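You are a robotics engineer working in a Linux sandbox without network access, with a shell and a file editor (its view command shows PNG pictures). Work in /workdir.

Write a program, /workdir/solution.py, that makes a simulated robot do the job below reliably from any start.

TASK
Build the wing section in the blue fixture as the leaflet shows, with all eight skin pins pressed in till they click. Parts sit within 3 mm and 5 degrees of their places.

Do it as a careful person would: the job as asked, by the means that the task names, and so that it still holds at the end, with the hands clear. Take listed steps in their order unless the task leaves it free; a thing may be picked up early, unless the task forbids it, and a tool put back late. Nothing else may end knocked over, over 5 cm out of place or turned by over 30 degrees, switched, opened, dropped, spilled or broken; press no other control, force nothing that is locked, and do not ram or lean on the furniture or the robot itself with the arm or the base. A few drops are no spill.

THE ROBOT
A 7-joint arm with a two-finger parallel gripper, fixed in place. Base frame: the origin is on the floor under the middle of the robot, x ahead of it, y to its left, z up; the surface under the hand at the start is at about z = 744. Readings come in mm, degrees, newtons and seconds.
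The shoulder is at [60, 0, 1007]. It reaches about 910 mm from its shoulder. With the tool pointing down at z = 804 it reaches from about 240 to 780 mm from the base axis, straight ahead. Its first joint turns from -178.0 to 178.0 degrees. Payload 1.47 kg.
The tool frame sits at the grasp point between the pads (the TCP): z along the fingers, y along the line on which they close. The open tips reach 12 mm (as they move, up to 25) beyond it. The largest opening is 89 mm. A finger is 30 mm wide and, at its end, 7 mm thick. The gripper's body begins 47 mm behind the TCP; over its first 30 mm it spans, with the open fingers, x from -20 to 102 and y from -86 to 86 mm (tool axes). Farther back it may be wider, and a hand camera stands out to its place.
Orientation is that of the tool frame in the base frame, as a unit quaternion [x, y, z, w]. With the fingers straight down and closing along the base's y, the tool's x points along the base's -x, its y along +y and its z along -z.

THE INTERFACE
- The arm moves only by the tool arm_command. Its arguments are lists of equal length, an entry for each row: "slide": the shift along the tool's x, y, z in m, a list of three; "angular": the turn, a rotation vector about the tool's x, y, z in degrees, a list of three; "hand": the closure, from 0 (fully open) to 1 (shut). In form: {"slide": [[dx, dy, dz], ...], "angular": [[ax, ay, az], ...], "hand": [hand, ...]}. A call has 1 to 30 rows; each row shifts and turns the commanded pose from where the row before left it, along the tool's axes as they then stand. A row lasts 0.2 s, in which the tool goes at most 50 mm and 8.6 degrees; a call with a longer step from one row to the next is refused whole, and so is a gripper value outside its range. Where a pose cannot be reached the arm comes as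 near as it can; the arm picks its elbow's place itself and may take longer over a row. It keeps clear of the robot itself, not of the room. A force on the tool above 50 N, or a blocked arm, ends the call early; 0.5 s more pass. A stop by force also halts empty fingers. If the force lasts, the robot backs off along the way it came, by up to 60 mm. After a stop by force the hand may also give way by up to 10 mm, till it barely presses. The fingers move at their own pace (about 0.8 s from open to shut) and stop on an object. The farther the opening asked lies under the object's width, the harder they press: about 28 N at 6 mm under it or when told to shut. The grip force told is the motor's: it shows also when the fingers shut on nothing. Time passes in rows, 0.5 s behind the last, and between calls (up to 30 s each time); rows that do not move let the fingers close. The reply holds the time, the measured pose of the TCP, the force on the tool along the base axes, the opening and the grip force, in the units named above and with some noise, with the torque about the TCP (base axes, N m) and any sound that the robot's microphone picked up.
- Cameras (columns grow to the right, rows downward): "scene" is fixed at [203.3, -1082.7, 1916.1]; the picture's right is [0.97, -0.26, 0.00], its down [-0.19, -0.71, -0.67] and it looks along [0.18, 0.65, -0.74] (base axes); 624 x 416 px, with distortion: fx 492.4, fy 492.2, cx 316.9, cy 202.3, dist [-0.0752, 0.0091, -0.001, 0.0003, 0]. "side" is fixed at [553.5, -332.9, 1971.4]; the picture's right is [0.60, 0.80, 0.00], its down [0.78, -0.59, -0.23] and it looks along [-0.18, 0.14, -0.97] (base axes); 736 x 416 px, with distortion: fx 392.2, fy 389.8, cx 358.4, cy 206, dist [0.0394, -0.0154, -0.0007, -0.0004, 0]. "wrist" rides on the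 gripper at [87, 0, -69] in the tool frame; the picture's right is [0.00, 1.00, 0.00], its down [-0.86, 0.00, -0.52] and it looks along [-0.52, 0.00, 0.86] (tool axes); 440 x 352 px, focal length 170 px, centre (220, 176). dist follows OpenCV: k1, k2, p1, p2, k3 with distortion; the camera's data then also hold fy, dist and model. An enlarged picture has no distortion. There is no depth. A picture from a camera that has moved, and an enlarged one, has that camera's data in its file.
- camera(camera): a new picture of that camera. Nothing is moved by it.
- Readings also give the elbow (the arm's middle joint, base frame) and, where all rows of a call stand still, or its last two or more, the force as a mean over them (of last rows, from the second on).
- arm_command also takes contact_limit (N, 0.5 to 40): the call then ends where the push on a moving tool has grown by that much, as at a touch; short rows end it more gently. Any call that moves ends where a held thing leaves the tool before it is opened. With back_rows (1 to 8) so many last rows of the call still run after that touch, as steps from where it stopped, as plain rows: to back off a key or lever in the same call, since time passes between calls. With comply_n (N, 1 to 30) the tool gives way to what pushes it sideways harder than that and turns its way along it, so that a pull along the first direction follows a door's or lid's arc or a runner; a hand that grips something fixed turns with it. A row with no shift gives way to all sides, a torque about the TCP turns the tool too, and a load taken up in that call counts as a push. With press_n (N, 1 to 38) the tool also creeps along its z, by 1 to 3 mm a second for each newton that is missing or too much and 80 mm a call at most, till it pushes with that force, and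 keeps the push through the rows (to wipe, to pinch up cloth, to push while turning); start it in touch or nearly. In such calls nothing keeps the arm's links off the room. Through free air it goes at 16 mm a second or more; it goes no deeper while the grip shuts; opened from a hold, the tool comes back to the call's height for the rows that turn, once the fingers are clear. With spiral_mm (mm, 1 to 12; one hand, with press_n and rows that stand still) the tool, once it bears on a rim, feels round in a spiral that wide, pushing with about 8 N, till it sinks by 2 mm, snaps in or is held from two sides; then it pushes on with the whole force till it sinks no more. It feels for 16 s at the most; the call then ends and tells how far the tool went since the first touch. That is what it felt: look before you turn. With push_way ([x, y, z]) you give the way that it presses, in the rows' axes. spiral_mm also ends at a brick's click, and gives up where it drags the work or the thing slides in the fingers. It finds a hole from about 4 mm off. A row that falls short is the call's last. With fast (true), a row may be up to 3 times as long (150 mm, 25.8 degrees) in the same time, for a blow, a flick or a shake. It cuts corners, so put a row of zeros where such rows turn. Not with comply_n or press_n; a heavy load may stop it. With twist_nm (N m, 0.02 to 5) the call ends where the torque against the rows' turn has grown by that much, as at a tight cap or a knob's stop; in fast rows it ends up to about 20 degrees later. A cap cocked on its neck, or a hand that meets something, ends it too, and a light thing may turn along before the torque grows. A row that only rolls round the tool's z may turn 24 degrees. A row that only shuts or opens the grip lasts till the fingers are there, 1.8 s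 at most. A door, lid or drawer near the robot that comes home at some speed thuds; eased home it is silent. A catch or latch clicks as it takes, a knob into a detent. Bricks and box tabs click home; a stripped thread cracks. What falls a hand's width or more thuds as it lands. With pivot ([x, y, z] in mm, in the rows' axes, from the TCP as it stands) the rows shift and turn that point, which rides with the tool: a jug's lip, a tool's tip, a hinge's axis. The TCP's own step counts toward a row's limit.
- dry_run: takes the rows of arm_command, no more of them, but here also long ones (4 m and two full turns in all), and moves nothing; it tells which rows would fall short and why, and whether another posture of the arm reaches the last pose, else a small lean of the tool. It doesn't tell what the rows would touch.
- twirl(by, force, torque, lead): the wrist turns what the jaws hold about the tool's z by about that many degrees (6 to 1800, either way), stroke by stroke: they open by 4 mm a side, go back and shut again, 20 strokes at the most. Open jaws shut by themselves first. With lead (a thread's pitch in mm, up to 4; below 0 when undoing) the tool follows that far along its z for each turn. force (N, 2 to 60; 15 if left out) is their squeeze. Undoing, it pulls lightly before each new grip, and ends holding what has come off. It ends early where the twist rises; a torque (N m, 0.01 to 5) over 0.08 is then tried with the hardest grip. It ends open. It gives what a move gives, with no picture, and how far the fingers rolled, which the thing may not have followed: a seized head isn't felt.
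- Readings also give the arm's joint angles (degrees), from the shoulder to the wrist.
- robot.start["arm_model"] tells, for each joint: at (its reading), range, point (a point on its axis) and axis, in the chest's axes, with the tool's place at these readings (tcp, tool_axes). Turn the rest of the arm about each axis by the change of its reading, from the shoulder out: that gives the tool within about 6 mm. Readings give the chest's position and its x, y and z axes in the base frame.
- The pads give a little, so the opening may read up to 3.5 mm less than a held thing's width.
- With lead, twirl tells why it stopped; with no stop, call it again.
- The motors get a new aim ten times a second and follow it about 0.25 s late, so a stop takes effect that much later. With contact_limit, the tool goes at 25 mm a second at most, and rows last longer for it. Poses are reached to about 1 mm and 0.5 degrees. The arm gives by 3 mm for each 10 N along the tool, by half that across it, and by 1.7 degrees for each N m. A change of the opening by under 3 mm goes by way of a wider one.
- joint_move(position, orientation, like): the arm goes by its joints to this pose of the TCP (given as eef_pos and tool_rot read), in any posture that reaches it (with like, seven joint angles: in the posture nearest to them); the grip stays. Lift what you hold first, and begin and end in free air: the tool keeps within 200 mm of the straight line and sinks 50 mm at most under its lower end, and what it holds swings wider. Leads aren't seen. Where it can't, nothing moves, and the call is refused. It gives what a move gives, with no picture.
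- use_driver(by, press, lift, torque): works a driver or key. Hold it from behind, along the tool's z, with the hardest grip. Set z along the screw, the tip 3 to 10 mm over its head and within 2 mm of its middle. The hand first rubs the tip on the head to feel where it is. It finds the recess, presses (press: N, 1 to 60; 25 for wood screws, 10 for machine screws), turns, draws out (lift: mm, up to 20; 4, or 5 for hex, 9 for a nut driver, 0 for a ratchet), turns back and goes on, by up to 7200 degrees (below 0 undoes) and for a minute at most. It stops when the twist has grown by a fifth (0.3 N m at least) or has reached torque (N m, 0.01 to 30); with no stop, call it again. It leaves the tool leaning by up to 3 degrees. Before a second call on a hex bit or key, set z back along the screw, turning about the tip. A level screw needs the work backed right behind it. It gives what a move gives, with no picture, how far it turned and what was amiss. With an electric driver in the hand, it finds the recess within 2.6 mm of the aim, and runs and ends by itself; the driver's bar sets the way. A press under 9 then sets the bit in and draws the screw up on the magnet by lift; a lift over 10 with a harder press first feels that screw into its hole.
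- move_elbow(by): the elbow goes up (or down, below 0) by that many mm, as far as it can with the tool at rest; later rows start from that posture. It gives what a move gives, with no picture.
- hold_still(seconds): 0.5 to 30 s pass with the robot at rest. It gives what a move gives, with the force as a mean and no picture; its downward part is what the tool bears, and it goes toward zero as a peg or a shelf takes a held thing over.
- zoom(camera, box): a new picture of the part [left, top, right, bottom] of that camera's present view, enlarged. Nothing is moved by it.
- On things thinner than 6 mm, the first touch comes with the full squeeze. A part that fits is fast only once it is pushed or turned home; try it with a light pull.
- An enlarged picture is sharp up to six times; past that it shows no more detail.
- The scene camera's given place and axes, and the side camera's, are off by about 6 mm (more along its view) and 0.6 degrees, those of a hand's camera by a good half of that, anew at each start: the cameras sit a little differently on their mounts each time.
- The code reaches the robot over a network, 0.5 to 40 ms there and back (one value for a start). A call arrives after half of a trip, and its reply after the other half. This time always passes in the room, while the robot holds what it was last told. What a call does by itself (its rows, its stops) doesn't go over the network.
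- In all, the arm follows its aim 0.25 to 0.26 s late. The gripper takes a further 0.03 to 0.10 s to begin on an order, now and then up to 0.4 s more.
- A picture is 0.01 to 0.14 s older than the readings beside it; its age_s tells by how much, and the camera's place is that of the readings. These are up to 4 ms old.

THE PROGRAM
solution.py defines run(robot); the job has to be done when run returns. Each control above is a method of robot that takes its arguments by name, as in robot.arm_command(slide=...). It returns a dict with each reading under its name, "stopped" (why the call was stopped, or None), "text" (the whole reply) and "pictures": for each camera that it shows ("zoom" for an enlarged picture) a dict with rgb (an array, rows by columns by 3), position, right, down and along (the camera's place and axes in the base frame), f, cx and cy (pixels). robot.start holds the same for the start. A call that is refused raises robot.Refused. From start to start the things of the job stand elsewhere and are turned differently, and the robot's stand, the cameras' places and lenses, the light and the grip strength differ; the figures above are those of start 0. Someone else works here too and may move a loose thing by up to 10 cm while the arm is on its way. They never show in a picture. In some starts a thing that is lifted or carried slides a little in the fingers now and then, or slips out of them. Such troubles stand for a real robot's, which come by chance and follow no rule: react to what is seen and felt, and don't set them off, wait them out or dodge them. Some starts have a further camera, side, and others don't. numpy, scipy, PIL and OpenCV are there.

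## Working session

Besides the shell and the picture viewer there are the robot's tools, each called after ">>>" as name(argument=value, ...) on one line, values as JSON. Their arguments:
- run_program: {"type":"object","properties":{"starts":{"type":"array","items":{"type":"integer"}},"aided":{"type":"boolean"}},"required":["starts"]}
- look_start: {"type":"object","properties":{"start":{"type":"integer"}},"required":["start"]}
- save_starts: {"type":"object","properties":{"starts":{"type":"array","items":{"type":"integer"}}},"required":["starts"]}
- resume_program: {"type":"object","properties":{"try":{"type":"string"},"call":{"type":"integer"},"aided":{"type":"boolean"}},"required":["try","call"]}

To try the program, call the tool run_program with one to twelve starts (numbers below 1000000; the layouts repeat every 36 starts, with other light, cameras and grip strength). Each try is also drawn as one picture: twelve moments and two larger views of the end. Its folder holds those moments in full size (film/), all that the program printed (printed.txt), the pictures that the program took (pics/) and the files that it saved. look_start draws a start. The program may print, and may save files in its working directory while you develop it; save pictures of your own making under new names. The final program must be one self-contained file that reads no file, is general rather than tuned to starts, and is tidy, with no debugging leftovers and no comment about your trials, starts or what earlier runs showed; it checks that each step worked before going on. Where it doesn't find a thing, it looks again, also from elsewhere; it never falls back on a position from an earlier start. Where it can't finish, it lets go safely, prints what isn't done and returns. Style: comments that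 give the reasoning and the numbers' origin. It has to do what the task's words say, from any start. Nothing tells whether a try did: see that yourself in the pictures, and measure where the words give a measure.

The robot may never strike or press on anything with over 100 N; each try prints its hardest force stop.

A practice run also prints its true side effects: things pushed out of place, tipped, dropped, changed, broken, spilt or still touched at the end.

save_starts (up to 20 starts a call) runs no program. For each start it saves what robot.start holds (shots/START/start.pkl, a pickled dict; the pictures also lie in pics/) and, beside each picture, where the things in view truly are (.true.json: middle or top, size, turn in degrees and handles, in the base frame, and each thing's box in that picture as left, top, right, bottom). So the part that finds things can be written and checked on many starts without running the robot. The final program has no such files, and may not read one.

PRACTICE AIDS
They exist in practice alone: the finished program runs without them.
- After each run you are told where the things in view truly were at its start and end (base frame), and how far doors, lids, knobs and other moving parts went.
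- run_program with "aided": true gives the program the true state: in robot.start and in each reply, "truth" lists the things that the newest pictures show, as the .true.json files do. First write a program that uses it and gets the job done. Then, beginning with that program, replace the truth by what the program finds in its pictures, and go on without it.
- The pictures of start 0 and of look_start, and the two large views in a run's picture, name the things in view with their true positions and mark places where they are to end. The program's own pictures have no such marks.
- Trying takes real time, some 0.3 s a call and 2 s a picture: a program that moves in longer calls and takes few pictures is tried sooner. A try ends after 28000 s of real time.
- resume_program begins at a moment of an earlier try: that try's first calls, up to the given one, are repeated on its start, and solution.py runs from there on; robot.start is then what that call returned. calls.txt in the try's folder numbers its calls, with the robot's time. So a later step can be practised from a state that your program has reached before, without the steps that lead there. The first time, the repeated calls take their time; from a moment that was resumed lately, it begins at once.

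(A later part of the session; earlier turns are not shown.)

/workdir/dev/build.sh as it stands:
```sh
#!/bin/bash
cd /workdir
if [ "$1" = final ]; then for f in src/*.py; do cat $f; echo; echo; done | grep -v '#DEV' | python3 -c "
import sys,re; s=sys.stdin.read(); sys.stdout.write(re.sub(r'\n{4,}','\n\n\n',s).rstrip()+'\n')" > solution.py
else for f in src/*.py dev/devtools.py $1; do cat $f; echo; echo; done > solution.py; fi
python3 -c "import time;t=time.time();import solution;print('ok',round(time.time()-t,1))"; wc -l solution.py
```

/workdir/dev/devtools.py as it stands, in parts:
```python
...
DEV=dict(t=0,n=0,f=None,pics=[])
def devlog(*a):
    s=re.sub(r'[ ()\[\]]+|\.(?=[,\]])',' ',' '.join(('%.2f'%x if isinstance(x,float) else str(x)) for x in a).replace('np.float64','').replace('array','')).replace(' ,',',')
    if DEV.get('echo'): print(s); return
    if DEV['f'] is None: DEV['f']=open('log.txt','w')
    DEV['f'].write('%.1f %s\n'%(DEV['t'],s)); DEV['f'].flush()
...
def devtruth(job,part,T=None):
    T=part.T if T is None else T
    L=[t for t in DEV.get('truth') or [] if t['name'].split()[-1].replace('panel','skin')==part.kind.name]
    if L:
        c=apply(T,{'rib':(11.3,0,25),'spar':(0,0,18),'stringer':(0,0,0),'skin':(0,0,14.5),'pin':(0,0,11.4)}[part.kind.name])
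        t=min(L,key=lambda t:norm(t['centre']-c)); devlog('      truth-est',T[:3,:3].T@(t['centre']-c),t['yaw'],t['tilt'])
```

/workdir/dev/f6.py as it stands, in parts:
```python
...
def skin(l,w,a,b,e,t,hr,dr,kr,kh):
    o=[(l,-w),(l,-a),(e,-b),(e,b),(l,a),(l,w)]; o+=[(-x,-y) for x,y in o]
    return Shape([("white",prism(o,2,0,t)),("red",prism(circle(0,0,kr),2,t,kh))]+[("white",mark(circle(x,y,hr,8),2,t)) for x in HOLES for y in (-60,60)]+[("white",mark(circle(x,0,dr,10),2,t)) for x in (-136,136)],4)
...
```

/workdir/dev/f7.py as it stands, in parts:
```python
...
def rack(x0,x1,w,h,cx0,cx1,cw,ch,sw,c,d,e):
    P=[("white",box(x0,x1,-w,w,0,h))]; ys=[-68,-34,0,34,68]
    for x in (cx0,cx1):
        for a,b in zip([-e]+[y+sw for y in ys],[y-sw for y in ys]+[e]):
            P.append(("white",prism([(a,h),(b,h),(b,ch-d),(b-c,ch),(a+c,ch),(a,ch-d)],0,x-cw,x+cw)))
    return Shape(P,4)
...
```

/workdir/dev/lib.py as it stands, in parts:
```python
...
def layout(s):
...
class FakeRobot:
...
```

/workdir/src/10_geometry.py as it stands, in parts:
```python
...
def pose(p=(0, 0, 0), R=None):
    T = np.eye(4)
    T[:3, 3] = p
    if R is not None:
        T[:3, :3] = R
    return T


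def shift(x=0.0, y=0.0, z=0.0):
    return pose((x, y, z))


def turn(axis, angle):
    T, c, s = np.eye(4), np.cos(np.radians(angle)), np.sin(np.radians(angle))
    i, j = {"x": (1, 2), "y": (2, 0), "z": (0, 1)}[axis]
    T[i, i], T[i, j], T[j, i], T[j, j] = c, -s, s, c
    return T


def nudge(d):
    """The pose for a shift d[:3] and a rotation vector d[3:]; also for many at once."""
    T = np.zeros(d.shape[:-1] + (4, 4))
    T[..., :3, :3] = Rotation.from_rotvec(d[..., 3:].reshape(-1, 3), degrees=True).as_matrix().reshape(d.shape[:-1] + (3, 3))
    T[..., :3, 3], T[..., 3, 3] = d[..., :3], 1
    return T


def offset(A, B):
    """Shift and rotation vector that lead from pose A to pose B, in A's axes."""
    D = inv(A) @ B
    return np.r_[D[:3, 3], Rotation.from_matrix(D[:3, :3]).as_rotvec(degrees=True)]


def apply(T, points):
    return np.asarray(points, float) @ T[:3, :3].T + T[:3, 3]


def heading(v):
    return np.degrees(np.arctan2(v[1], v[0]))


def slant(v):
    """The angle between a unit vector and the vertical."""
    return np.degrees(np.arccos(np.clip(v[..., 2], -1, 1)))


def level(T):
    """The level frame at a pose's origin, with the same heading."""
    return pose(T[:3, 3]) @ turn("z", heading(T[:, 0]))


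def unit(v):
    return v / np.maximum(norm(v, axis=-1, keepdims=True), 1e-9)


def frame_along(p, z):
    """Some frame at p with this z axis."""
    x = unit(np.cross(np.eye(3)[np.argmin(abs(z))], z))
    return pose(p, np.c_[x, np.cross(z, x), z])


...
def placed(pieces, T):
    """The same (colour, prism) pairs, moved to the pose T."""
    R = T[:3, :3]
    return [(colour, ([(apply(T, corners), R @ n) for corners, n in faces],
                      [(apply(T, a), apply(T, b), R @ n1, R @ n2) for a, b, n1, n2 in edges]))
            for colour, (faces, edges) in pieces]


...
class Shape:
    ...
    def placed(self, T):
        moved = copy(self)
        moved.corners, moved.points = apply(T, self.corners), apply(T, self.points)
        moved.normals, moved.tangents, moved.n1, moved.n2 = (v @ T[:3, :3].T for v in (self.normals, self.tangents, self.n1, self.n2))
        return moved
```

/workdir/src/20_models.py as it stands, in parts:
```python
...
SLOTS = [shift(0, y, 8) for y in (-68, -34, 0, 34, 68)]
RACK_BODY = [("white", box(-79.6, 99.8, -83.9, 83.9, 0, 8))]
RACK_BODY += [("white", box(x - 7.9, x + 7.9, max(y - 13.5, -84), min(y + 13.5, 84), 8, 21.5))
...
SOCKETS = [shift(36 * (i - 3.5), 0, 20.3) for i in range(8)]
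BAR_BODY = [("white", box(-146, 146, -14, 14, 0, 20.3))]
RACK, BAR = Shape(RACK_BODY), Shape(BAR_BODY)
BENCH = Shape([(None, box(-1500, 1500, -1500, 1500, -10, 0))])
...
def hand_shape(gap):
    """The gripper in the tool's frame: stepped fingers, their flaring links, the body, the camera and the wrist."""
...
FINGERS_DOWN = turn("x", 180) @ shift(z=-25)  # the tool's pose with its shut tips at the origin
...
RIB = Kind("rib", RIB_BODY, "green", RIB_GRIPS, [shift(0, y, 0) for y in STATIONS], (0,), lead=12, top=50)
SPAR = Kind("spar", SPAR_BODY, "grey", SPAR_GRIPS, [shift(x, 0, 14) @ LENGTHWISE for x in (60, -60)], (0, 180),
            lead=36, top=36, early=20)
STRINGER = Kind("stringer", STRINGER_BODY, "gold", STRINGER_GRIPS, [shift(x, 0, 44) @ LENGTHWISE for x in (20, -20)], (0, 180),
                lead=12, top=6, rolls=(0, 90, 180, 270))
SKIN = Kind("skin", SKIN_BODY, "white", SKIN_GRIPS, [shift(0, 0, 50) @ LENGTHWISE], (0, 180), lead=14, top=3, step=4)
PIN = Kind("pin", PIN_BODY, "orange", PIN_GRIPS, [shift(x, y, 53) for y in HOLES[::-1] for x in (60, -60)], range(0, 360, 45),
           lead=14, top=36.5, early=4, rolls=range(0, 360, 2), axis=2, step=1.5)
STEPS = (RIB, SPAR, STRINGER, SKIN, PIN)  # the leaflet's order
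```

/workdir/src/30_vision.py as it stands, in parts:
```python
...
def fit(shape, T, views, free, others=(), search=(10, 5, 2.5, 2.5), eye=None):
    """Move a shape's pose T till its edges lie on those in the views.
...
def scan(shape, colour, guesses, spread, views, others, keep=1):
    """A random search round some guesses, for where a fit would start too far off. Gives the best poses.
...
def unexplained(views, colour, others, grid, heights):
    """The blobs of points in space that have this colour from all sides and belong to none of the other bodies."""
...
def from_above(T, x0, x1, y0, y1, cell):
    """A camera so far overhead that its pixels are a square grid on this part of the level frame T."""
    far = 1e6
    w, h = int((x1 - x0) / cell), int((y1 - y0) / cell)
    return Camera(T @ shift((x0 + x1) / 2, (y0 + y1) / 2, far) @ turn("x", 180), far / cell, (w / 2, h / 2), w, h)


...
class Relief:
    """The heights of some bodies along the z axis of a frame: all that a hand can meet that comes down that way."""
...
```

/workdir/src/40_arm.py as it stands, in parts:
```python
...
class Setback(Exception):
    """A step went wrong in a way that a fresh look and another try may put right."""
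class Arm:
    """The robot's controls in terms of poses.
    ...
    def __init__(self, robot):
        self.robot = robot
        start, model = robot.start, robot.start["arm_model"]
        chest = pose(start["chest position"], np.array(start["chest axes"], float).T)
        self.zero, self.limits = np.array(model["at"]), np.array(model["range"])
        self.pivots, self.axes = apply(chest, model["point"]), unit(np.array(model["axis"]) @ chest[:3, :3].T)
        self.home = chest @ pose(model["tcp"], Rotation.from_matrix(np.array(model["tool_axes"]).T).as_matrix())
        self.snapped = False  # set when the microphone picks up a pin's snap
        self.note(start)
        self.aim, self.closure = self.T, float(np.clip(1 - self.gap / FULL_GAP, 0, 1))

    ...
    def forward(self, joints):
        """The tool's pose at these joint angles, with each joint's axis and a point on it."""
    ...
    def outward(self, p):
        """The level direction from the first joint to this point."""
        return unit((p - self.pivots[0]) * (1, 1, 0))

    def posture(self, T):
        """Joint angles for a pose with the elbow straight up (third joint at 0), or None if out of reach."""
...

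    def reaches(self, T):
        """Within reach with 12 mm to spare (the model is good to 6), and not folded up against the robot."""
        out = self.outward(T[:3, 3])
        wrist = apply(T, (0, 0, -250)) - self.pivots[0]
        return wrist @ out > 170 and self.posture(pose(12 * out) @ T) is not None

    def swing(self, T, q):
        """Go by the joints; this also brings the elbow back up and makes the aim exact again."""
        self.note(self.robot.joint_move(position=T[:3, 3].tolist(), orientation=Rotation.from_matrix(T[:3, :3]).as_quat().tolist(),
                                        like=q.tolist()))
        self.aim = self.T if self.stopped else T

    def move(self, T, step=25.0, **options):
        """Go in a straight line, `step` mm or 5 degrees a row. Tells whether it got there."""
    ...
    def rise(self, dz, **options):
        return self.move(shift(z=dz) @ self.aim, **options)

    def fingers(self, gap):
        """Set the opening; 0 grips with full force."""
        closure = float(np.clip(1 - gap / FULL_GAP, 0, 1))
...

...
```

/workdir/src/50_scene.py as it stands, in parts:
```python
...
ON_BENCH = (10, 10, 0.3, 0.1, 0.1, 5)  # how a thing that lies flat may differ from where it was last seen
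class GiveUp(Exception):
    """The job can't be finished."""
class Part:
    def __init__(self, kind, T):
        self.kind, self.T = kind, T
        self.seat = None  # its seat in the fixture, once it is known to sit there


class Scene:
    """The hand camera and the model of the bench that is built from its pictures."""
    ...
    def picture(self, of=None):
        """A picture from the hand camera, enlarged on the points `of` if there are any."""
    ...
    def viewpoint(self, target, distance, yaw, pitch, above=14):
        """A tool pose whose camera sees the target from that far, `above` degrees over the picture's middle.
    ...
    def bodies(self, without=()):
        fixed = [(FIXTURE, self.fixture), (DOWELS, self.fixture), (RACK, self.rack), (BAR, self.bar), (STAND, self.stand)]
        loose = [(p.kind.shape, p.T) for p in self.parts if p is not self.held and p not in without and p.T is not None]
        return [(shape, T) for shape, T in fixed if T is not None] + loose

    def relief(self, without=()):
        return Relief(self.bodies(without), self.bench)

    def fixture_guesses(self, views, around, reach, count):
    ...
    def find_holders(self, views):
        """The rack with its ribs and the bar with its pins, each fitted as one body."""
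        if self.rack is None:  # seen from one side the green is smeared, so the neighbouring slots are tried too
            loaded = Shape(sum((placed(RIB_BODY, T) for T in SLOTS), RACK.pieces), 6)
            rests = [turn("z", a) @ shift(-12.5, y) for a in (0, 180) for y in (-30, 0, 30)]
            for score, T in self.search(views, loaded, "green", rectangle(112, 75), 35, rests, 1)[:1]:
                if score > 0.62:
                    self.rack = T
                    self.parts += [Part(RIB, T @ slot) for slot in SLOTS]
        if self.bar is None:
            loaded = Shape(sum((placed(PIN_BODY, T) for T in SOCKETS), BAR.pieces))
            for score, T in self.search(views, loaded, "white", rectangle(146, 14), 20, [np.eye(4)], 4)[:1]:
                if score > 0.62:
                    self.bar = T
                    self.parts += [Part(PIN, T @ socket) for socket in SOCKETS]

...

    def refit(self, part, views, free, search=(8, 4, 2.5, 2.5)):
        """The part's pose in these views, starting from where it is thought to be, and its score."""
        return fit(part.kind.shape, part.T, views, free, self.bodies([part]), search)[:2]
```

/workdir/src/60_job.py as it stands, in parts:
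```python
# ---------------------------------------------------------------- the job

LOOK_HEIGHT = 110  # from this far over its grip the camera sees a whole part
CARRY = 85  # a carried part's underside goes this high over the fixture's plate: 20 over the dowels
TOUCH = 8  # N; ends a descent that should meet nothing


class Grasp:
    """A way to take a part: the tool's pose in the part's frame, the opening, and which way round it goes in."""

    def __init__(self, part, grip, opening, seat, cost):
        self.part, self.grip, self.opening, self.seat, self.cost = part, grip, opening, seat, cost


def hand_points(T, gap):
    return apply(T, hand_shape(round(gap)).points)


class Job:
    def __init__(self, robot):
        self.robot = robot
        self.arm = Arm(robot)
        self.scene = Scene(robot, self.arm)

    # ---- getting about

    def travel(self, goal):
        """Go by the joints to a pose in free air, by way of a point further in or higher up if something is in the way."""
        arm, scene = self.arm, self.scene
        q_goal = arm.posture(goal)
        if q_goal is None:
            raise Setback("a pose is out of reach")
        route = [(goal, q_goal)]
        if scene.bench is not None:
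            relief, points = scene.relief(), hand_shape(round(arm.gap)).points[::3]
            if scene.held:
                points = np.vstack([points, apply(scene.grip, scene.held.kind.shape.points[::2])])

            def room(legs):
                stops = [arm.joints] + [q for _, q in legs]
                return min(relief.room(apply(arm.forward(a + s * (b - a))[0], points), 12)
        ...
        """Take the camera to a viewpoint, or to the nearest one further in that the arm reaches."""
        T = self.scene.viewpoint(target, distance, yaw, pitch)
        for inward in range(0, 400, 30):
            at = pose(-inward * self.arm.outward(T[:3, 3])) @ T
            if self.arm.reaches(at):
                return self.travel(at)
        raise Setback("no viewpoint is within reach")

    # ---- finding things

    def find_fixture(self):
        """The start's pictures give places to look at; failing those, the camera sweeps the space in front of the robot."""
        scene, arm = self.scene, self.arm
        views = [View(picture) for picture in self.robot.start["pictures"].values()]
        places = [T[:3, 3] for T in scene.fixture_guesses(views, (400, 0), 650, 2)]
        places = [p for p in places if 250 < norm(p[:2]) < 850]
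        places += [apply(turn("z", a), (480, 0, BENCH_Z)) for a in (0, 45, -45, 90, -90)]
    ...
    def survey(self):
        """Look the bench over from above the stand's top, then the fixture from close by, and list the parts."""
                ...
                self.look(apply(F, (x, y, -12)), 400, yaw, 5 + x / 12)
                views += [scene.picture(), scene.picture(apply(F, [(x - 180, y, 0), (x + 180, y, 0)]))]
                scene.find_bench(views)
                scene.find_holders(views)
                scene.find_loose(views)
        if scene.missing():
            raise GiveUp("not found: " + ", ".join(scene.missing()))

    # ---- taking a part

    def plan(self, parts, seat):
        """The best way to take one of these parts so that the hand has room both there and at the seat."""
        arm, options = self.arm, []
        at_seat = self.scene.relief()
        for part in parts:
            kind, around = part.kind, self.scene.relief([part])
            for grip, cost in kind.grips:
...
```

```bash
cd /workdir; python3 - <<'E'
p='src/40_arm.py'; s=open(p).read()
s=s.replace('''        self.snapped = False''','''        self.stretch = norm(self.pivots[3] - self.pivots[1]) + norm(self.pivots[5] - self.pivots[3])  # shoulder to wrist
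        wrist = apply(inv(self.home), self.pivots[5])
        self.wrist_back, self.wrist_aside = -wrist[2], norm(wrist[:2])
        self.snapped = False''')
i=s.index('        out = self.outward(T[:3, 3])\n'); j=s.index('    def swing')
s=s[:i]+'''        out = self.outward(T[:3, 3])
        wrist = apply(T, (0, 0, -self.wrist_back)) - self.pivots[1]
        distance = np.hypot(wrist @ T[:3, 2], norm(wrist @ T[:3, :2]) - self.wrist_aside)
        return wrist @ out > 170 and distance < self.stretch - 12 and self.posture(T) is not None

'''+s[j:]
open(p,'w').write(s)

p='src/50_scene.py'; s=open(p).read()
s=s.replace('''        self.seat = None  # its seat in the fixture, once it is known to sit there
''','''        self.rest = T  # where it last stood as it should: a safe place to put it back
        self.seat = None  # its seat in the fixture, once it is known to sit there
        self.lost = False  # it isn't at T any more, but likely near there

    def middle(self):
        return apply(self.T, self.kind.middle)

    def askew(self):
        """Whether it lies otherwise than where it last stood properly."""
        d = offset(self.rest, self.T)
        return norm(d[:3]) > 6 or slant(self.T[:3, 2]) > 6
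''')
s=s.replace("if p is not self.held and p not in without and p.T is not None]","if p is not self.held and p not in without and not p.lost]")
s=s.replace('''    def relief(self, without=()):
        return Relief(self.bodies(without), self.bench)
''','''    def relief(self, frame, reach, without=()):
        return Relief(self.bodies(without) + [(BENCH, self.bench)], frame, reach)
''')
s=s.replace("RACK.pieces","RACK_BODY").replace("BAR.pieces","BAR_BODY")
i=s.index('    def refit(')
s=s[:i]+'''    # ---- single parts

    def measure(self, part, T, frame, views, free, spread=None):
        """Fit a part to the views, starting at T. Gives its pose and the score.

        free is what it may be off by in the axes of `frame`. If the fit is doubtful, it is searched for within `spread`.
        """
        local, others = inv(frame) @ T, self.bodies([part])
        shape = part.kind.shape.placed(local)
        found, score, _ = fit(shape, frame, views, free, others, (8, 4, 2.5, 2.5, 2.5))
        if spread is not None and score < 0.97:
            start = scan(shape, part.kind.colour, [frame], spread, views, others)[0]
            other, other_score, _ = fit(shape, start, views, free, others, (4, 2.5, 2.5, 2.5))
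            if other_score > score + 0.03:
                devlog('   scanned', offset(found, other), score, other_score)  #DEV
                found, score = other, other_score
        return found @ local, score

    def portrait(self, kind, T, margin=12):
        """A picture enlarged on a part at the pose T."""
        lo, hi = kind.shape.corners.min(0) - margin, kind.shape.corners.max(0) + margin
        return self.picture(apply(T, [(x, y, z) for x in (lo[0], hi[0]) for y in (lo[1], hi[1]) for z in (lo[2], hi[2])]))

    def locate(self, part, views, region, cell):
        """Find a part in any pose within a region of the bench. Gives its pose and the score.

        The long axis of a blob of its colour gives all but the roll about that axis, which is tried in steps.
        """
        kind, others = part.kind, self.bodies([part]) + [(self.beyond, self.bench)]
        shape = kind.shape.placed(pose(-kind.middle))
        heights = self.bench[2, 3] + np.arange(cell / 2, 125, cell)
        to_axis = inv(frame_along((0, 0, 0), np.eye(3)[kind.axis]))
        rolls = range(0, 360 // len(kind.rolls), 30)
        best = part.T, 0.0
        for blob in unexplained(views, kind.colour, others, from_above(self.bench, *region, cell), heights):
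            axis = np.linalg.eigh(np.cov(blob.T))[1][:, 2] if len(blob) > 3 else np.array([1.0, 0, 0])
            guesses = [frame_along(blob.mean(0), s * axis) @ turn("z", roll) @ to_axis for s in (1, -1) for roll in rolls]
            spread = (6, 6, 12, 40, 40, 0) if kind is PIN else (40, 10, 10, 20, 6, 6)
            for start in scan(shape, kind.colour, guesses, spread, views, others, keep=3):
                T, score, _ = fit(shape, start, views, (8, 5, 5, 10, 10, 0 if kind is PIN else 5), others, (6, 4, 2.5, 2.5))
                T = T @ pose(-kind.middle)
                devlog('   blob', len(blob), apply(inv(self.fixture), T[:3, 3]).round(), T[:3, 2], score)  #DEV
                if score > best[1] and apply(T, kind.shape.points)[:, 2].min() > self.bench[2, 3] - 5:
                    best = T, score
            if best[1] > 0.85:
                break
        return self.settled(kind, best[0]), best[1]

    def settled(self, kind, T):
        """The same pose named so that the part's top points up most, and made exact if it lies flat on the bench."""
        same = [T @ turn("xyz"[kind.axis], roll) for roll in kind.rolls]
        T = max(same, key=lambda S: S[2, 2] - (kind is PIN) * S[2, 0])
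        up = np.round(T[2, :3])
        if abs(up).sum() == 1 and T[2, :3] @ up > np.cos(np.radians(4)):
            flat = T @ pose(kind.middle) @ nudge(np.r_[0, 0, 0, np.degrees(np.cross(up, T[2, :3]))]) @ pose(-kind.middle)
            above = apply(flat, kind.shape.points)[:, 2].min() - self.bench[2, 3]
            if abs(above) < 3:
                return shift(z=-above) @ flat
        return T
'''
open(p,'w').write(s)

p='src/60_job.py'; s=open(p).read()
a=s.index('    # ---- finding things'); b=s.index('    # ---- taking a part')
finding=s[a:b]
open(p,'w').write('''# ---------------------------------------------------------------- the job

LOOK_HEIGHT = 110  # from this far over its grip the camera sees a whole part
CARRY = 85  # a carried part's underside goes this high over the fixture's plate: 20 over the dowels
TOUCH = 8  # N; ends a descent, well under the 16 N at which a part slides in the fingers
HOME = 4.5  # the guides stop a misplaced part 7 mm or more above its seat; its height in the hand is good to 3
# Where to try next when a part lands on its guides; their chamfers catch about 2 mm.
FEEL = [(0, 0), (0, 0), (1.5, 0), (-1.5, 0), (0, 1.5), (0, -1.5), (2, 2), (-2, -2), (2, -2), (-2, 2)]


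class Grasp:
    """A plan for one part: the grip, the opening, the way up from there, and its pose in the seat."""

    def __init__(self, part, grip, opening, up, seat, cost):
        self.part, self.grip, self.opening, self.up, self.seat, self.cost = part, grip, opening, up, seat, cost

    def above(self, distance):
        return pose(distance * self.up) @ self.part.T @ self.grip.start


class Job:
    def __init__(self, robot):
        self.robot = robot
        self.arm = Arm(robot)
        self.scene = Scene(robot, self.arm)
        self.width = 0  # of the held part between the pads

    # ---- getting about

    def travel(self, goal):
        """Go by the joints to a pose in free air, by way of a point further in or higher up if something is in the way."""
        arm, scene = self.arm, self.scene
        q_goal = arm.posture(goal)
        if q_goal is None:
            raise Setback("a pose is out of reach")
        route = [(goal, q_goal)]
        if scene.bench is not None:
            relief, points = scene.relief(scene.bench, 700), hand_shape(round(arm.gap)).points[::3]
            if scene.held:
                points = np.vstack([points, apply(scene.grip, scene.held.kind.shape.points[::2])])

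            def room(legs):
                stops = [arm.joints] + [q for _, q in legs]
                return min(relief.room(apply(arm.forward(a + s * (b - a))[0], points), 12)
                           for a, b in zip(stops, stops[1:]) for s in np.linspace(0, 1, 14)[1:-1])

            middle, best = arm.forward((arm.joints + q_goal) / 2)[0], room(route)
            for inward, up in ((0, 50), (80, 20), (80, 90), (160, 40), (160, 140), (100, 220), (220, 240)):
                if best > 8:
                    break
                via = pose(-inward * arm.outward(middle[:3, 3]) + (0, 0, up)) @ middle
                if arm.reaches(via):
                    detour = [(via, arm.posture(via)), (goal, q_goal)]
                    if room(detour) > best:
                        route, best = detour, room(detour)
            if len(route) > 1 or best < 8: devlog('route', len(route), best)  #DEV
        for T, q in route:
            arm.swing(T, q)
            if arm.stopped:
                raise Setback("stopped on the way: " + arm.stopped)

    def look(self, target, distance, yaw, pitch):
        """Take the camera to a viewpoint, or to the nearest one that the arm reaches with room to spare."""
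        arm, scene = self.arm, self.scene
        T = scene.viewpoint(target, distance, yaw, pitch)
        relief = scene.stand is not None and scene.relief(scene.bench, 700)
        for inward, up in sorted(((i, u) for i in range(-180, 400, 30) for u in (0, 50, 100, 160)), key=norm):
            at = pose(-inward * arm.outward(T[:3, 3]) + (0, 0, up)) @ T
            if arm.reaches(at) and (not relief or relief.room(hand_points(at, arm.gap), 20) > 25):
                return self.travel(at)
        raise Setback("no viewpoint is within reach")

'''+finding+'''    def views_of(self, target, distance, radius):
        """Pictures of a spot from four sides, each some 30 degrees off the vertical where the arm allows."""
        yaw, views = heading(self.arm.outward(target)), []
        around = target + radius * np.array([(1, 0, 0), (-1, 0, 0), (0, 1, 0), (0, -1, 0)])
        for turned, pitch in ((70, -12), (0, -10), (0, 30), (-70, -12)):
            self.look(target, distance, yaw + turned, pitch)
            views.append(self.scene.picture(around))
        return views

    def hunt(self, part):
        """Search for a lost part: where it was last known, then all over the bench; and measure it from close by."""
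        scene, kind = self.scene, part.kind
        self.arm.fingers(0)
        radius = 50 if kind is PIN else 150
        x, y, _ = apply(inv(scene.bench), part.middle())
        views = self.views_of(apply(scene.bench, (x, y, 20)), 330, radius + 100)
        T, score = scene.locate(part, views, (x - 240, x + 240, y - 240, y + 240), 3)
        for everywhere in (False, True):
            if everywhere:
                views = []
                for x, y in [(x, y) for y in (-450, -150, 150, 450) for x in ((-40, 200) if y % 600 == 150 else (200, -40))]:
                    self.look(apply(scene.bench, (x, y, 0)), 400, heading(scene.bench[:, 0]), 5 + x / 12)
                    views.append(scene.picture())
                T, score = scene.locate(part, views, scene.extent, 4)
            if score > 0.3:
                x, y, z = apply(inv(scene.bench), apply(T, kind.middle))
                close = self.views_of(apply(scene.bench, (x, y, z)), 170 + radius / 2, radius)
                T, score = scene.locate(part, close, (x - radius, x + radius, y - radius, y + radius), 2 if kind is PIN else 3)
                devlog('hunt', kind.name, apply(inv(scene.fixture), T[:3, 3]), T[:3, 2], score); devtruth(self, part, T)  #DEV
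                if score > 0.6:
                    part.T, part.lost = T, False
                    if slant(T[:3, 2]) < 0.1 and kind not in (RIB, PIN):
                        part.rest = T
                    return
        raise GiveUp(f"a {kind.name} has gone astray and can't be found")

    # ---- taking a part

    def awkwardness(self, T):
        """A cost for a hand that is tilted, or turned away from the pose with its camera outward."""
        return slant(-T[:3, 2]) / 8 + abs((heading(T[:, 0]) - heading(self.arm.outward(T[:3, 3])) + 180) % 360 - 180) / 200

    def plan(self, parts, seat):
        """The best way to take one of these parts so that the hand has room both there and at the seat."""
        arm, scene, best, reliefs = self.arm, self.scene, None, {}
        options = [(grip.cost + self.awkwardness(part.T @ grip.start) - 20 * part.askew(), part, grip)
                   for part in parts for grip in part.kind.grips if slant(-(part.T @ grip.start)[:3, 2]) < 62]
        at_seat = {part: scene.relief(level(seat), 260, [part]) for part in parts}
        for cost, part, grip in sorted(options, key=lambda option: option[0]):
            if best and cost >= best.cost:
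                break
            kind, T = part.kind, part.T @ grip.start
            up = unit(np.round(25 * ((0, 0, 1) - T[2, 1] * T[:3, 1])) / 25)  # the steepest way between the open fingers
            if (part, *up) not in reliefs:
                reliefs[(part, *up)] = scene.relief(frame_along(part.middle(), up), 300)
            # (opening to spare, room beside the fingers, cost): a finger's place is good to 1.5 mm.
            fits = [(grip.span + spare, penalty) for spare, margin, penalty in ((14, 5, 0), (10, 3, 0.5), (7, 2, 1.5), (5, 1, 3.5))
                    if reliefs[(part, *up)].room(hand_points(T, grip.span + spare), margin) > 0.5]
            if not (fits and arm.reaches(T) and arm.reaches(pose(LOOK_HEIGHT * up) @ T)):
                continue
            for same in kind.turns:
                there = seat @ same @ grip.T
                short = self.shortfall(at_seat[part], there, grip.width)
                total = cost + fits[0][1] + (short > 0) + self.awkwardness(there) / 2
                if short <= kind.early and (not best or total < best.cost) and arm.reaches(there) and arm.reaches(shift(z=70) @ there):
                    best = Grasp(part, grip, fits[0][0], up, seat @ same, total)
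        if best: devlog('plan', best.part.kind.name, apply(inv(self.scene.fixture), best.part.T[:3, 3]), 'grip', best.grip.T[:3, 3], best.grip.T[:3, 0], 'roll', best.grip.roll, 'open', best.opening, 'cost', best.cost)  #DEV
        return best

    @staticmethod
    def shortfall(relief, T, width):
        """How far above the pose T the hand has to stop, to have room for letting go."""
        return max(0, 1.5 - relief.room(hand_points(T, width + 7), 2))

    def approach(self, kind, seat):
        """Hover over the part to take and measure it there; it may have been moved since it was last seen."""
        scene = self.scene
        for _ in range(3):
            grasp = self.plan([p for p in scene.parts if p.kind is kind and p.seat is None], seat)
            if grasp is None:
                raise GiveUp(f"there is no way to take the next {kind.name}")
            part = grasp.part
            self.travel(grasp.above(LOOK_HEIGHT))
            self.arm.fingers(grasp.opening)
            if part.askew():  # it was just measured from four sides
                free, spread = (1, 1, 0.3, 0.3, 0.3, 0.5), None
            else:
                free = {PIN: (3, 3, 0.3, 1, 1, 0), RIB: (10, 3, 0.3, 1.5, 0.1, 1)}.get(kind, ON_BENCH)
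                spread = None if kind in (PIN, RIB) else (60, 10, 0, 0, 0, 3)
            T, score = scene.measure(part, part.T, level(part.T), [scene.portrait(kind, part.T)], free, spread)
            moved = norm(offset(part.T, T)[:3])
            devlog('hover', kind.name, offset(part.T, T), score); devtruth(self, part, T)  #DEV
            if score < (0.5 if part.askew() else 0.72):
                part.lost = True
                raise Setback(f"a {kind.name} is not where it was")
            part.rest, part.T = part.rest if part.askew() else T, T
            if moved < 3:
                return grasp
        raise Setback(f"the {kind.name}'s place is uncertain")

    def take(self, grasp):
        """Come down, grip, see that the part is between the fingers as planned, and lift it."""
        arm, scene, part, grip = self.arm, self.scene, grasp.part, grasp.grip
        try:
            part.lost = True  # till it is known to be in the hand
            arm.move(grasp.above(60))
            if not arm.move(grasp.above(0), step=10, contact_limit=TOUCH) and norm(offset(grasp.above(0), arm.T)[:3]) > 2.5:
                raise Setback(f"the fingers met something on the way down to a {part.kind.name}")
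            # The pads square the part up and centre it; only its shift and tilt between them stay as they were.
            slip = offset(grasp.above(0), arm.T) * (1, 0, 1, 0, 1, 0)
            arm.fingers(0)
            devlog('grasped', arm.gap, arm.force, slip)  #DEV
            if abs(arm.gap - grip.width) > 3.5:
                raise Setback(f"the fingers shut to {arm.gap} mm, not on the {part.kind.name}")
            scene.held, scene.grip, self.width = part, inv(grip.T @ nudge(slip)), grip.width
            if self.measure_hold() > 10:
                raise Setback(f"the {part.kind.name} does not lie between the fingers as planned")
        except Setback:
            scene.held = None
            arm.fingers(grasp.opening)
            arm.move(pose(70 * grasp.up) @ arm.aim)
            raise
        part.lost = False
        arm.move(pose(15 * grasp.up) @ arm.aim, step=8)
        self.check_hold()
        arm.rise(self.climb(arm.aim))
        self.check_hold()

    def climb(self, T):
        """How far the tool must rise from T for the held part to clear the work. Pins stand 40 mm over the skin."""
        scene = self.scene
        lowest = min(apply(T @ scene.grip, scene.held.kind.shape.points)[:, 2].min(), hand_points(T, self.width)[:, 2].min())
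        return max(15, scene.fixture[2, 3] + CARRY + 20 * (scene.held.kind is PIN) - lowest)

    def check_hold(self):
        if self.arm.gap < self.width - 3.5:
            raise Setback(f"the {self.scene.held.kind.name} slipped out of the fingers")

    def measure_hold(self):
        """See how the part sits in the fingers, and tell by how many mm that has changed.

        The pads fix three of its six freedoms: it can slide along the tool's x and z and turn about y.
        """
        scene, part = self.scene, self.scene.held
        self.check_hold()
        view = scene.portrait(part.kind, self.arm.T @ scene.grip, margin=5)
        pads, before = view.tool @ shift(z=18), view.tool @ scene.grip
        free = (3, 0.3, 2, 0.15, 2, 2 if part.kind is SKIN else 0.15)
        spread = (6, 0, 8, 0, 30, 0) if part.kind is PIN else (50, 0, 8, 0, 15, 10 * (part.kind is SKIN))
        T, score = scene.measure(part, before, pads, [view], free, spread)
        devlog('hold', offset(pads, T @ inv(before) @ pads), score); devtruth(self, part, T)  #DEV
        scene.grip = inv(view.tool) @ T
        return norm(apply(T, part.kind.middle) - apply(before, part.kind.middle))

    # ---- setting it in

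    def lower(self, target):
        """Bring the held part down into its guides, feeling about where it lands on them. Tells whether it got in."""
        arm, scene, kind = self.arm, self.scene, self.scene.held.kind
        relief = scene.relief(level(target), 260)
        self.travel(shift(z=self.climb(target @ inv(scene.grip))) @ target @ inv(scene.grip))
        self.measure_hold()
        arm.snapped = False
        for dx, dy in FEEL:
            home = target @ shift(dx, dy) @ inv(scene.grip)
            short = self.shortfall(relief, home, self.width)
            arm.move(shift(z=kind.lead + 7) @ home, step=12)
            self.check_hold()
            arm.move(shift(z=short or -4) @ home, step=4, contact_limit=TOUCH)
            self.check_hold()
            if kind is PIN and not (arm.snapped or short) and offset(target, arm.T @ scene.grip)[2] < 6:
                arm.move(shift(z=-4) @ home, step=2, contact_limit=18)  # its last 3 mm take 10 to 15 N
            if arm.snapped:
                return True
            self.measure_hold()
            d = offset(target, arm.T @ scene.grip)
            devlog('in', (dx, dy), d, 'short', short, arm.force, bool(arm.stopped))  #DEV
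            if d[2] < min(short, kind.early) + HOME and slant((arm.T @ scene.grip)[:3, 2]) < (10 if kind is PIN else 3):
                return True
            arm.move(shift(z=kind.lead + 7) @ home, step=6)
            self.measure_hold()
        return False

    def let_go(self):
        arm, scene = self.arm, self.scene
        scene.held.T = arm.T @ scene.grip
        arm.fingers(self.width + 7)
        scene.held = None
        arm.rise(20, step=8)
        arm.rise(max(15, scene.fixture[2, 3] + 130 - hand_points(arm.aim, arm.gap)[:, 2].min()))

    def press(self, part, point, force):
        """Push down on a point of a part with the shut finger tips."""
        arm = self.arm
        arm.fingers(0)
        poses = [level(part.T) @ turn("z", a) @ FINGERS_DOWN for a in (0, 180)]
        T = pose(point - part.T[:3, 3]) @ min(poses, key=self.awkwardness)
        self.travel(shift(z=45) @ T)
        arm.move(shift(z=8) @ T, step=12)
        arm.move(shift(z=-22) @ T, step=3, contact_limit=force)
        devlog('press', offset(T, arm.T), arm.force, bool(arm.stopped))  #DEV
        arm.move(shift(z=70) @ T, step=15)

    def inspect(self, part, seat):
        """Look at a part in its seat from aside, where its height shows. Gives its offset, or None if it isn't there."""
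        arm, scene, kind = self.arm, self.scene, part.kind
        arm.fingers(0)
        if kind is PIN:
            self.look(apply(seat, kind.middle), 170, heading(arm.outward(seat[:3, 3])), -15)
        else:
            poses = [seat @ turn("z", a) @ shift(0, y, 130) @ FINGERS_DOWN for a in (0, 180) for y in (-100, 100)]
            relief = scene.relief(scene.bench, 400)
            poses = [T for T in poses if arm.reaches(T) and relief.room(hand_points(T, 0), 20) > 25]
            self.travel(min(poses, key=lambda T: abs(arm.posture(T) - arm.joints).max()))
        free = (0.7, 0.7, 4, 2, 2, 0) if kind is PIN else (2, 0.5, 5, 1, 3, 0.3)
        part.T, score = scene.measure(part, seat, seat, [scene.portrait(kind, seat)], free, (4, 1, 20, 0, 8, 0))
        d = offset(seat, part.T)
        devlog('seated', kind.name, d, score); devtruth(self, part)  #DEV
        return d if score > 0.65 and norm(d[:2]) < 3 else None

    def push_home(self, part, seat):
        """See that a part that is in its guides is right down, and push it where it is not."""
        kind = part.kind
        for pushes in range(4):
            d = self.inspect(part, seat)
            if d is None:
                break
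            # A pitch of 1 degree lifts the end of a long part by 2 mm.
            if (d[2] < 1.5 and (self.arm.snapped or pushes > 1)) if kind is PIN else d[2] + 2 * abs(d[4]) < 2.5:
                part.T = part.seat = seat
                return
            along = 0 if kind is PIN else np.clip(-20 * d[4], -45, 45)
            self.press(part, apply(part.T, (along, 35 * (kind is SKIN), kind.top)), 25 if kind is PIN else 15)
        part.lost = True
        raise Setback(f"the {kind.name} does not sit in its place")

    def tidy_up(self):
        """After a setback: put a part that is still held back where it stood, or else note where it fell."""
        arm, scene, part = self.arm, self.scene, self.scene.held
        if part is None:
            return
        try:
            self.check_hold()
            arm.rise(self.climb(arm.aim))
            rests = [part.rest @ same for same in part.kind.turns if arm.reaches(part.rest @ same @ inv(scene.grip))]
            if rests:
                self.lower(min(rests, key=lambda rest: self.awkwardness(rest @ inv(scene.grip))))
            arm.rise(-150, step=10, contact_limit=TOUCH)  # never let go in the air
            self.let_go()
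        except Setback:
            if arm.gap > self.width - 3.5:
                arm.rise(-150, step=10, contact_limit=TOUCH)
            self.let_go()
        part.lost = True

    def fit_in(self, kind, seat):
        """Fill one seat, whatever goes wrong on the way."""
        scene = self.scene
        for _ in range(8):
            try:
                for part in scene.parts:
                    if part.lost:
                        self.hunt(part)
                loose = [(p, seat @ same) for p in scene.parts if p.kind is kind and p.seat is None for same in kind.turns]
                part, there = min(loose, key=lambda pair: norm(offset(pair[1], pair[0].T)))
                d = offset(there, part.T)
                if norm(d[:2]) > 3 or slant(part.T[:3, 2]) > 8 or d[2] > kind.lead - 2:
                    grasp = self.approach(kind, seat)
                    part, there = grasp.part, grasp.seat
                    self.take(grasp)
                    if not self.lower(there):
                        raise Setback(f"the {kind.name} won't go into its place")
                    self.let_go()
                return self.push_home(part, there)
            except Setback as why:
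                print(f"Trying again: {why}")
                devlog('SETBACK', why)  #DEV
                self.tidy_up()
        raise GiveUp(f"a {kind.name} could not be put in")

    def build(self):
        self.survey()
        for kind in STEPS:
            for seat in kind.seats:
                self.fit_in(kind, self.scene.fixture @ seat)


def run(robot):
    job = Job(robot)
    try:
        job.build()
    except (GiveUp, Setback) as why:
        print("Not finished:", why)
    job.arm.rise(60)
''')
E
cat > dev/t4.py <<'E'
exec(open('dev/lib.py').read())
# planner on the true layouts
for n in map(int,sys.argv[1:]) if sys.argv[1:] else range(20):
    r=FakeRobot(n); job=Job(r); sc=job.scene; F,yaw,th=layout(n); sc.fixture=F; sc.bench=F@shift(z=-12); sc.rack=F@shift(-10,265,-12); sc.bar=F@shift(0,-456,-12)
    sc.parts=[Part(RIB,sc.rack@s) for s in SLOTS]+[Part(PIN,sc.bar@s) for s in SOCKETS]
    for t in th:
        k={'wing spar':(SPAR,0),'stringer':(STRINGER,6),'skin panel':(SKIN,0)}.get(t['name'])
        if k: sc.parts.append(Part(k[0],pose((t['centre'][0],t['centre'][1],740+k[1]))@turn('z',t['yaw'])))
    DEV['echo']=False; DEV['f']=open('/dev/null','w'); out=[]; t0=time.time()
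    for kind in STEPS:
        for seat in kind.seats:
            P=[p for p in sc.parts if p.kind is kind and p.seat is None]
            if not P: out.append(kind.name+' unseen'); continue
            t=time.time(); g=job.plan(P,F@seat)
            if g is None: out.append('%s NONE %s'%(kind.name,apply(inv(F),P[0].T[:3,3]).round())); P[0].T=P[0].seat=F@seat; continue
            if g.cost>2.6 or time.time()-t>2: out.append('%s c%.1f x%.0f z%.0f sl%.0f roll%d open%.0f %.1fs'%(kind.name,g.cost,g.grip.T[0,3]*np.sign(g.grip.T[0,0]),g.grip.T[2,3],slant(-g.grip.T[:3,2]),g.grip.roll,g.opening,time.time()-t))
            g.part.T=g.part.seat=g.seat
    print(n,'%.0fs'%(time.time()-t0),' | '.join(out))
E
(python3 dev/t4.py 0 1 2 3 4 5 6 7 8 9 > /tmp/a.txt 2>&1 &  python3 dev/t4.py 10 11 12 13 14 15 16 17 18 19 > /tmp/b.txt 2>&1; wait); cat /tmp/a.txt /tmp/b.txt
```

```text
0 17s spar c0.7 x24 z35 sl0 roll0 open28 3.9s | spar c3.0 x36 z44 sl0 roll0 open28 1.7s
1 20s spar c1.4 x24 z35 sl0 roll0 open24 3.0s | spar c1.6 x24 z44 sl0 roll0 open28 2.2s
2 22s spar c0.7 x24 z35 sl0 roll0 open28 4.5s | spar c2.3 x24 z44 sl0 roll0 open28 2.8s
3 30s spar c4.2 x24 z35 sl0 roll0 open19 13.1s | spar c0.7 x24 z35 sl0 roll0 open28 2.1s
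4 20s spar c0.6 x24 z35 sl0 roll0 open28 4.0s | stringer c3.0 x28 z24 sl10 roll0 open26 0.3s
5 21s spar c0.7 x24 z35 sl0 roll0 open28 4.6s | spar c0.6 x24 z35 sl0 roll0 open28 2.2s | stringer c4.1 x24 z22 sl0 roll0 open17 0.6s | stringer c8.2 x78 z26 sl30 roll0 open26 0.6s
6 21s spar c1.3 x24 z35 sl0 roll0 open28 4.5s | spar c1.5 x24 z35 sl0 roll0 open24 2.4s | stringer c2.8 x28 z24 sl10 roll0 open26 0.3s
7 21s spar c0.7 x24 z35 sl0 roll0 open28 4.4s | spar c1.3 x24 z35 sl0 roll0 open28 2.1s
8 28s spar c0.7 x24 z35 sl0 roll0 open28 4.1s | spar c8.3 x33 z39 sl20 roll-12 open34 9.2s
9 18s spar c0.7 x24 z35 sl0 roll0 open28 4.1s | spar c3.6 x48 z44 sl0 roll0 open28 1.5s
10 18s rib c0.2 x25 z49 sl0 roll0 open20 2.0s | spar c0.6 x24 z35 sl0 roll0 open28 3.3s | stringer c4.8 x33 z25 sl20 roll0 open26 0.4s
11 21s spar c0.7 x24 z35 sl0 roll0 open28 3.9s | spar c3.1 x36 z44 sl0 roll0 open28 2.8s | pin c3.8 x-6 z34 sl20 roll0 open26 0.6s | pin c3.8 x-6 z34 sl20 roll0 open26 0.3s
12 20s spar c0.6 x24 z35 sl0 roll0 open28 4.4s
13 21s spar c0.6 x24 z35 sl0 roll0 open28 4.5s | spar c1.5 x24 z44 sl0 roll0 open28 2.4s
14 22s spar c0.7 x24 z35 sl0 roll0 open28 4.4s | spar c3.8 x36 z44 sl0 roll0 open28 2.6s | pin c3.8 x-6 z34 sl20 roll0 open26 0.8s | pin c3.8 x-6 z34 sl20 roll0 open26 0.4s
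15 21s spar c0.7 x24 z35 sl0 roll0 open28 4.1s | spar c2.1 x24 z44 sl0 roll0 open24 2.8s
16 22s rib c0.1 x25 z49 sl0 roll0 open20 2.1s | spar c0.8 x24 z35 sl0 roll0 open28 4.3s | spar c2.1 x24 z44 sl0 roll0 open24 2.7s | pin c3.8 x-6 z34 sl20 roll0 open26 0.4s
17 22s rib c0.1 x25 z49 sl0 roll0 open20 2.1s | spar c1.2 x24 z35 sl0 roll0 open24 4.5s | spar c0.7 x24 z35 sl0 roll0 open28 2.3s | pin c3.8 x-6 z34 sl20 roll0 open26 0.9s | pin c3.8 x-6 z34 sl20 roll0 open26 0.6s | pin c5.7 x-9 z34 sl30 roll0 open26 0.3s
18 21s spar c0.7 x24 z35 sl0 roll0 open28 4.4s | spar c1.8 x24 z35 sl0 roll0 open24 2.5s
19 21s spar c0.7 x24 z35 sl0 roll0 open28 4.4s | spar c1.5 x24 z44 sl0 roll0 open28 2.1s
```

```bash
cd /workdir; python3 - <<'E'
p='src/10_geometry.py'; s=open(p).read()
s=s.replace("np.arctan2(v[1], v[0])","np.arctan2(v[..., 1], v[..., 0])")
open(p,'w').write(s)
p='src/60_job.py'; s=open(p).read()
s=s.replace('''        return slant(-T[:3, 2]) / 8 + abs((heading(T[:, 0]) - heading(self.arm.outward(T[:3, 3])) + 180) % 360 - 180) / 200
''','''        turned = heading(T[..., 0]) - heading(self.arm.outward(T[..., :3, 3]))
        return slant(-T[..., 2]) / 8 + abs((turned + 180) % 360 - 180) / 200
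''')
s=s.replace('''        options = [(grip.cost + self.awkwardness(part.T @ grip.start) - 20 * part.askew(), part, grip)
                   for part in parts for grip in part.kind.grips if slant(-(part.T @ grip.start)[:3, 2]) < 62]
''','''        options = []
        for part in parts:  # one that lies askew goes first, as it may lie on others
            starts = part.T @ np.array([grip.start for grip in part.kind.grips])
            costs = self.awkwardness(starts) - 20 * part.askew()
            options += [(cost + grip.cost, part, grip) for cost, grip, lean in zip(costs, part.kind.grips, slant(-starts[..., 2])) if lean < 62]
''')
s=s.replace('''            kind, T = part.kind, part.T @ grip.start
            up =''','''            kind, T = part.kind, part.T @ grip.start
            if not arm.stretches_to(T):
                continue
            up =''')
open(p,'w').write(s)
p='src/40_arm.py'; s=open(p).read()
i=s.index('    def reaches'); j=s.index('    def swing')
s=s[:i]+'''    def stretches_to(self, T):
        """Within the arm's length with 12 mm to spare (the model is good to 6), and not folded up against the robot."""
        wrist = apply(T, (0, 0, -self.wrist_back)) - self.pivots[1]
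        distance = np.hypot(wrist @ T[:3, 2], norm(wrist @ T[:3, :2]) - self.wrist_aside)
        return wrist @ self.outward(T[:3, 3]) > 170 and distance < self.stretch - 12

    def reaches(self, T):
        return self.stretches_to(T) and self.posture(T) is not None

'''+s[j:]
open(p,'w').write(s)
E
python3 dev/t4.py 3 8; dev/build.sh
```

```text
3 18s spar c4.2 x24 z35 sl0 roll0 open19 9.3s
8 11s spar c8.3 x33 z39 sl20 roll-12 open34 2.7s
ok 2.2
1478 solution.py
```

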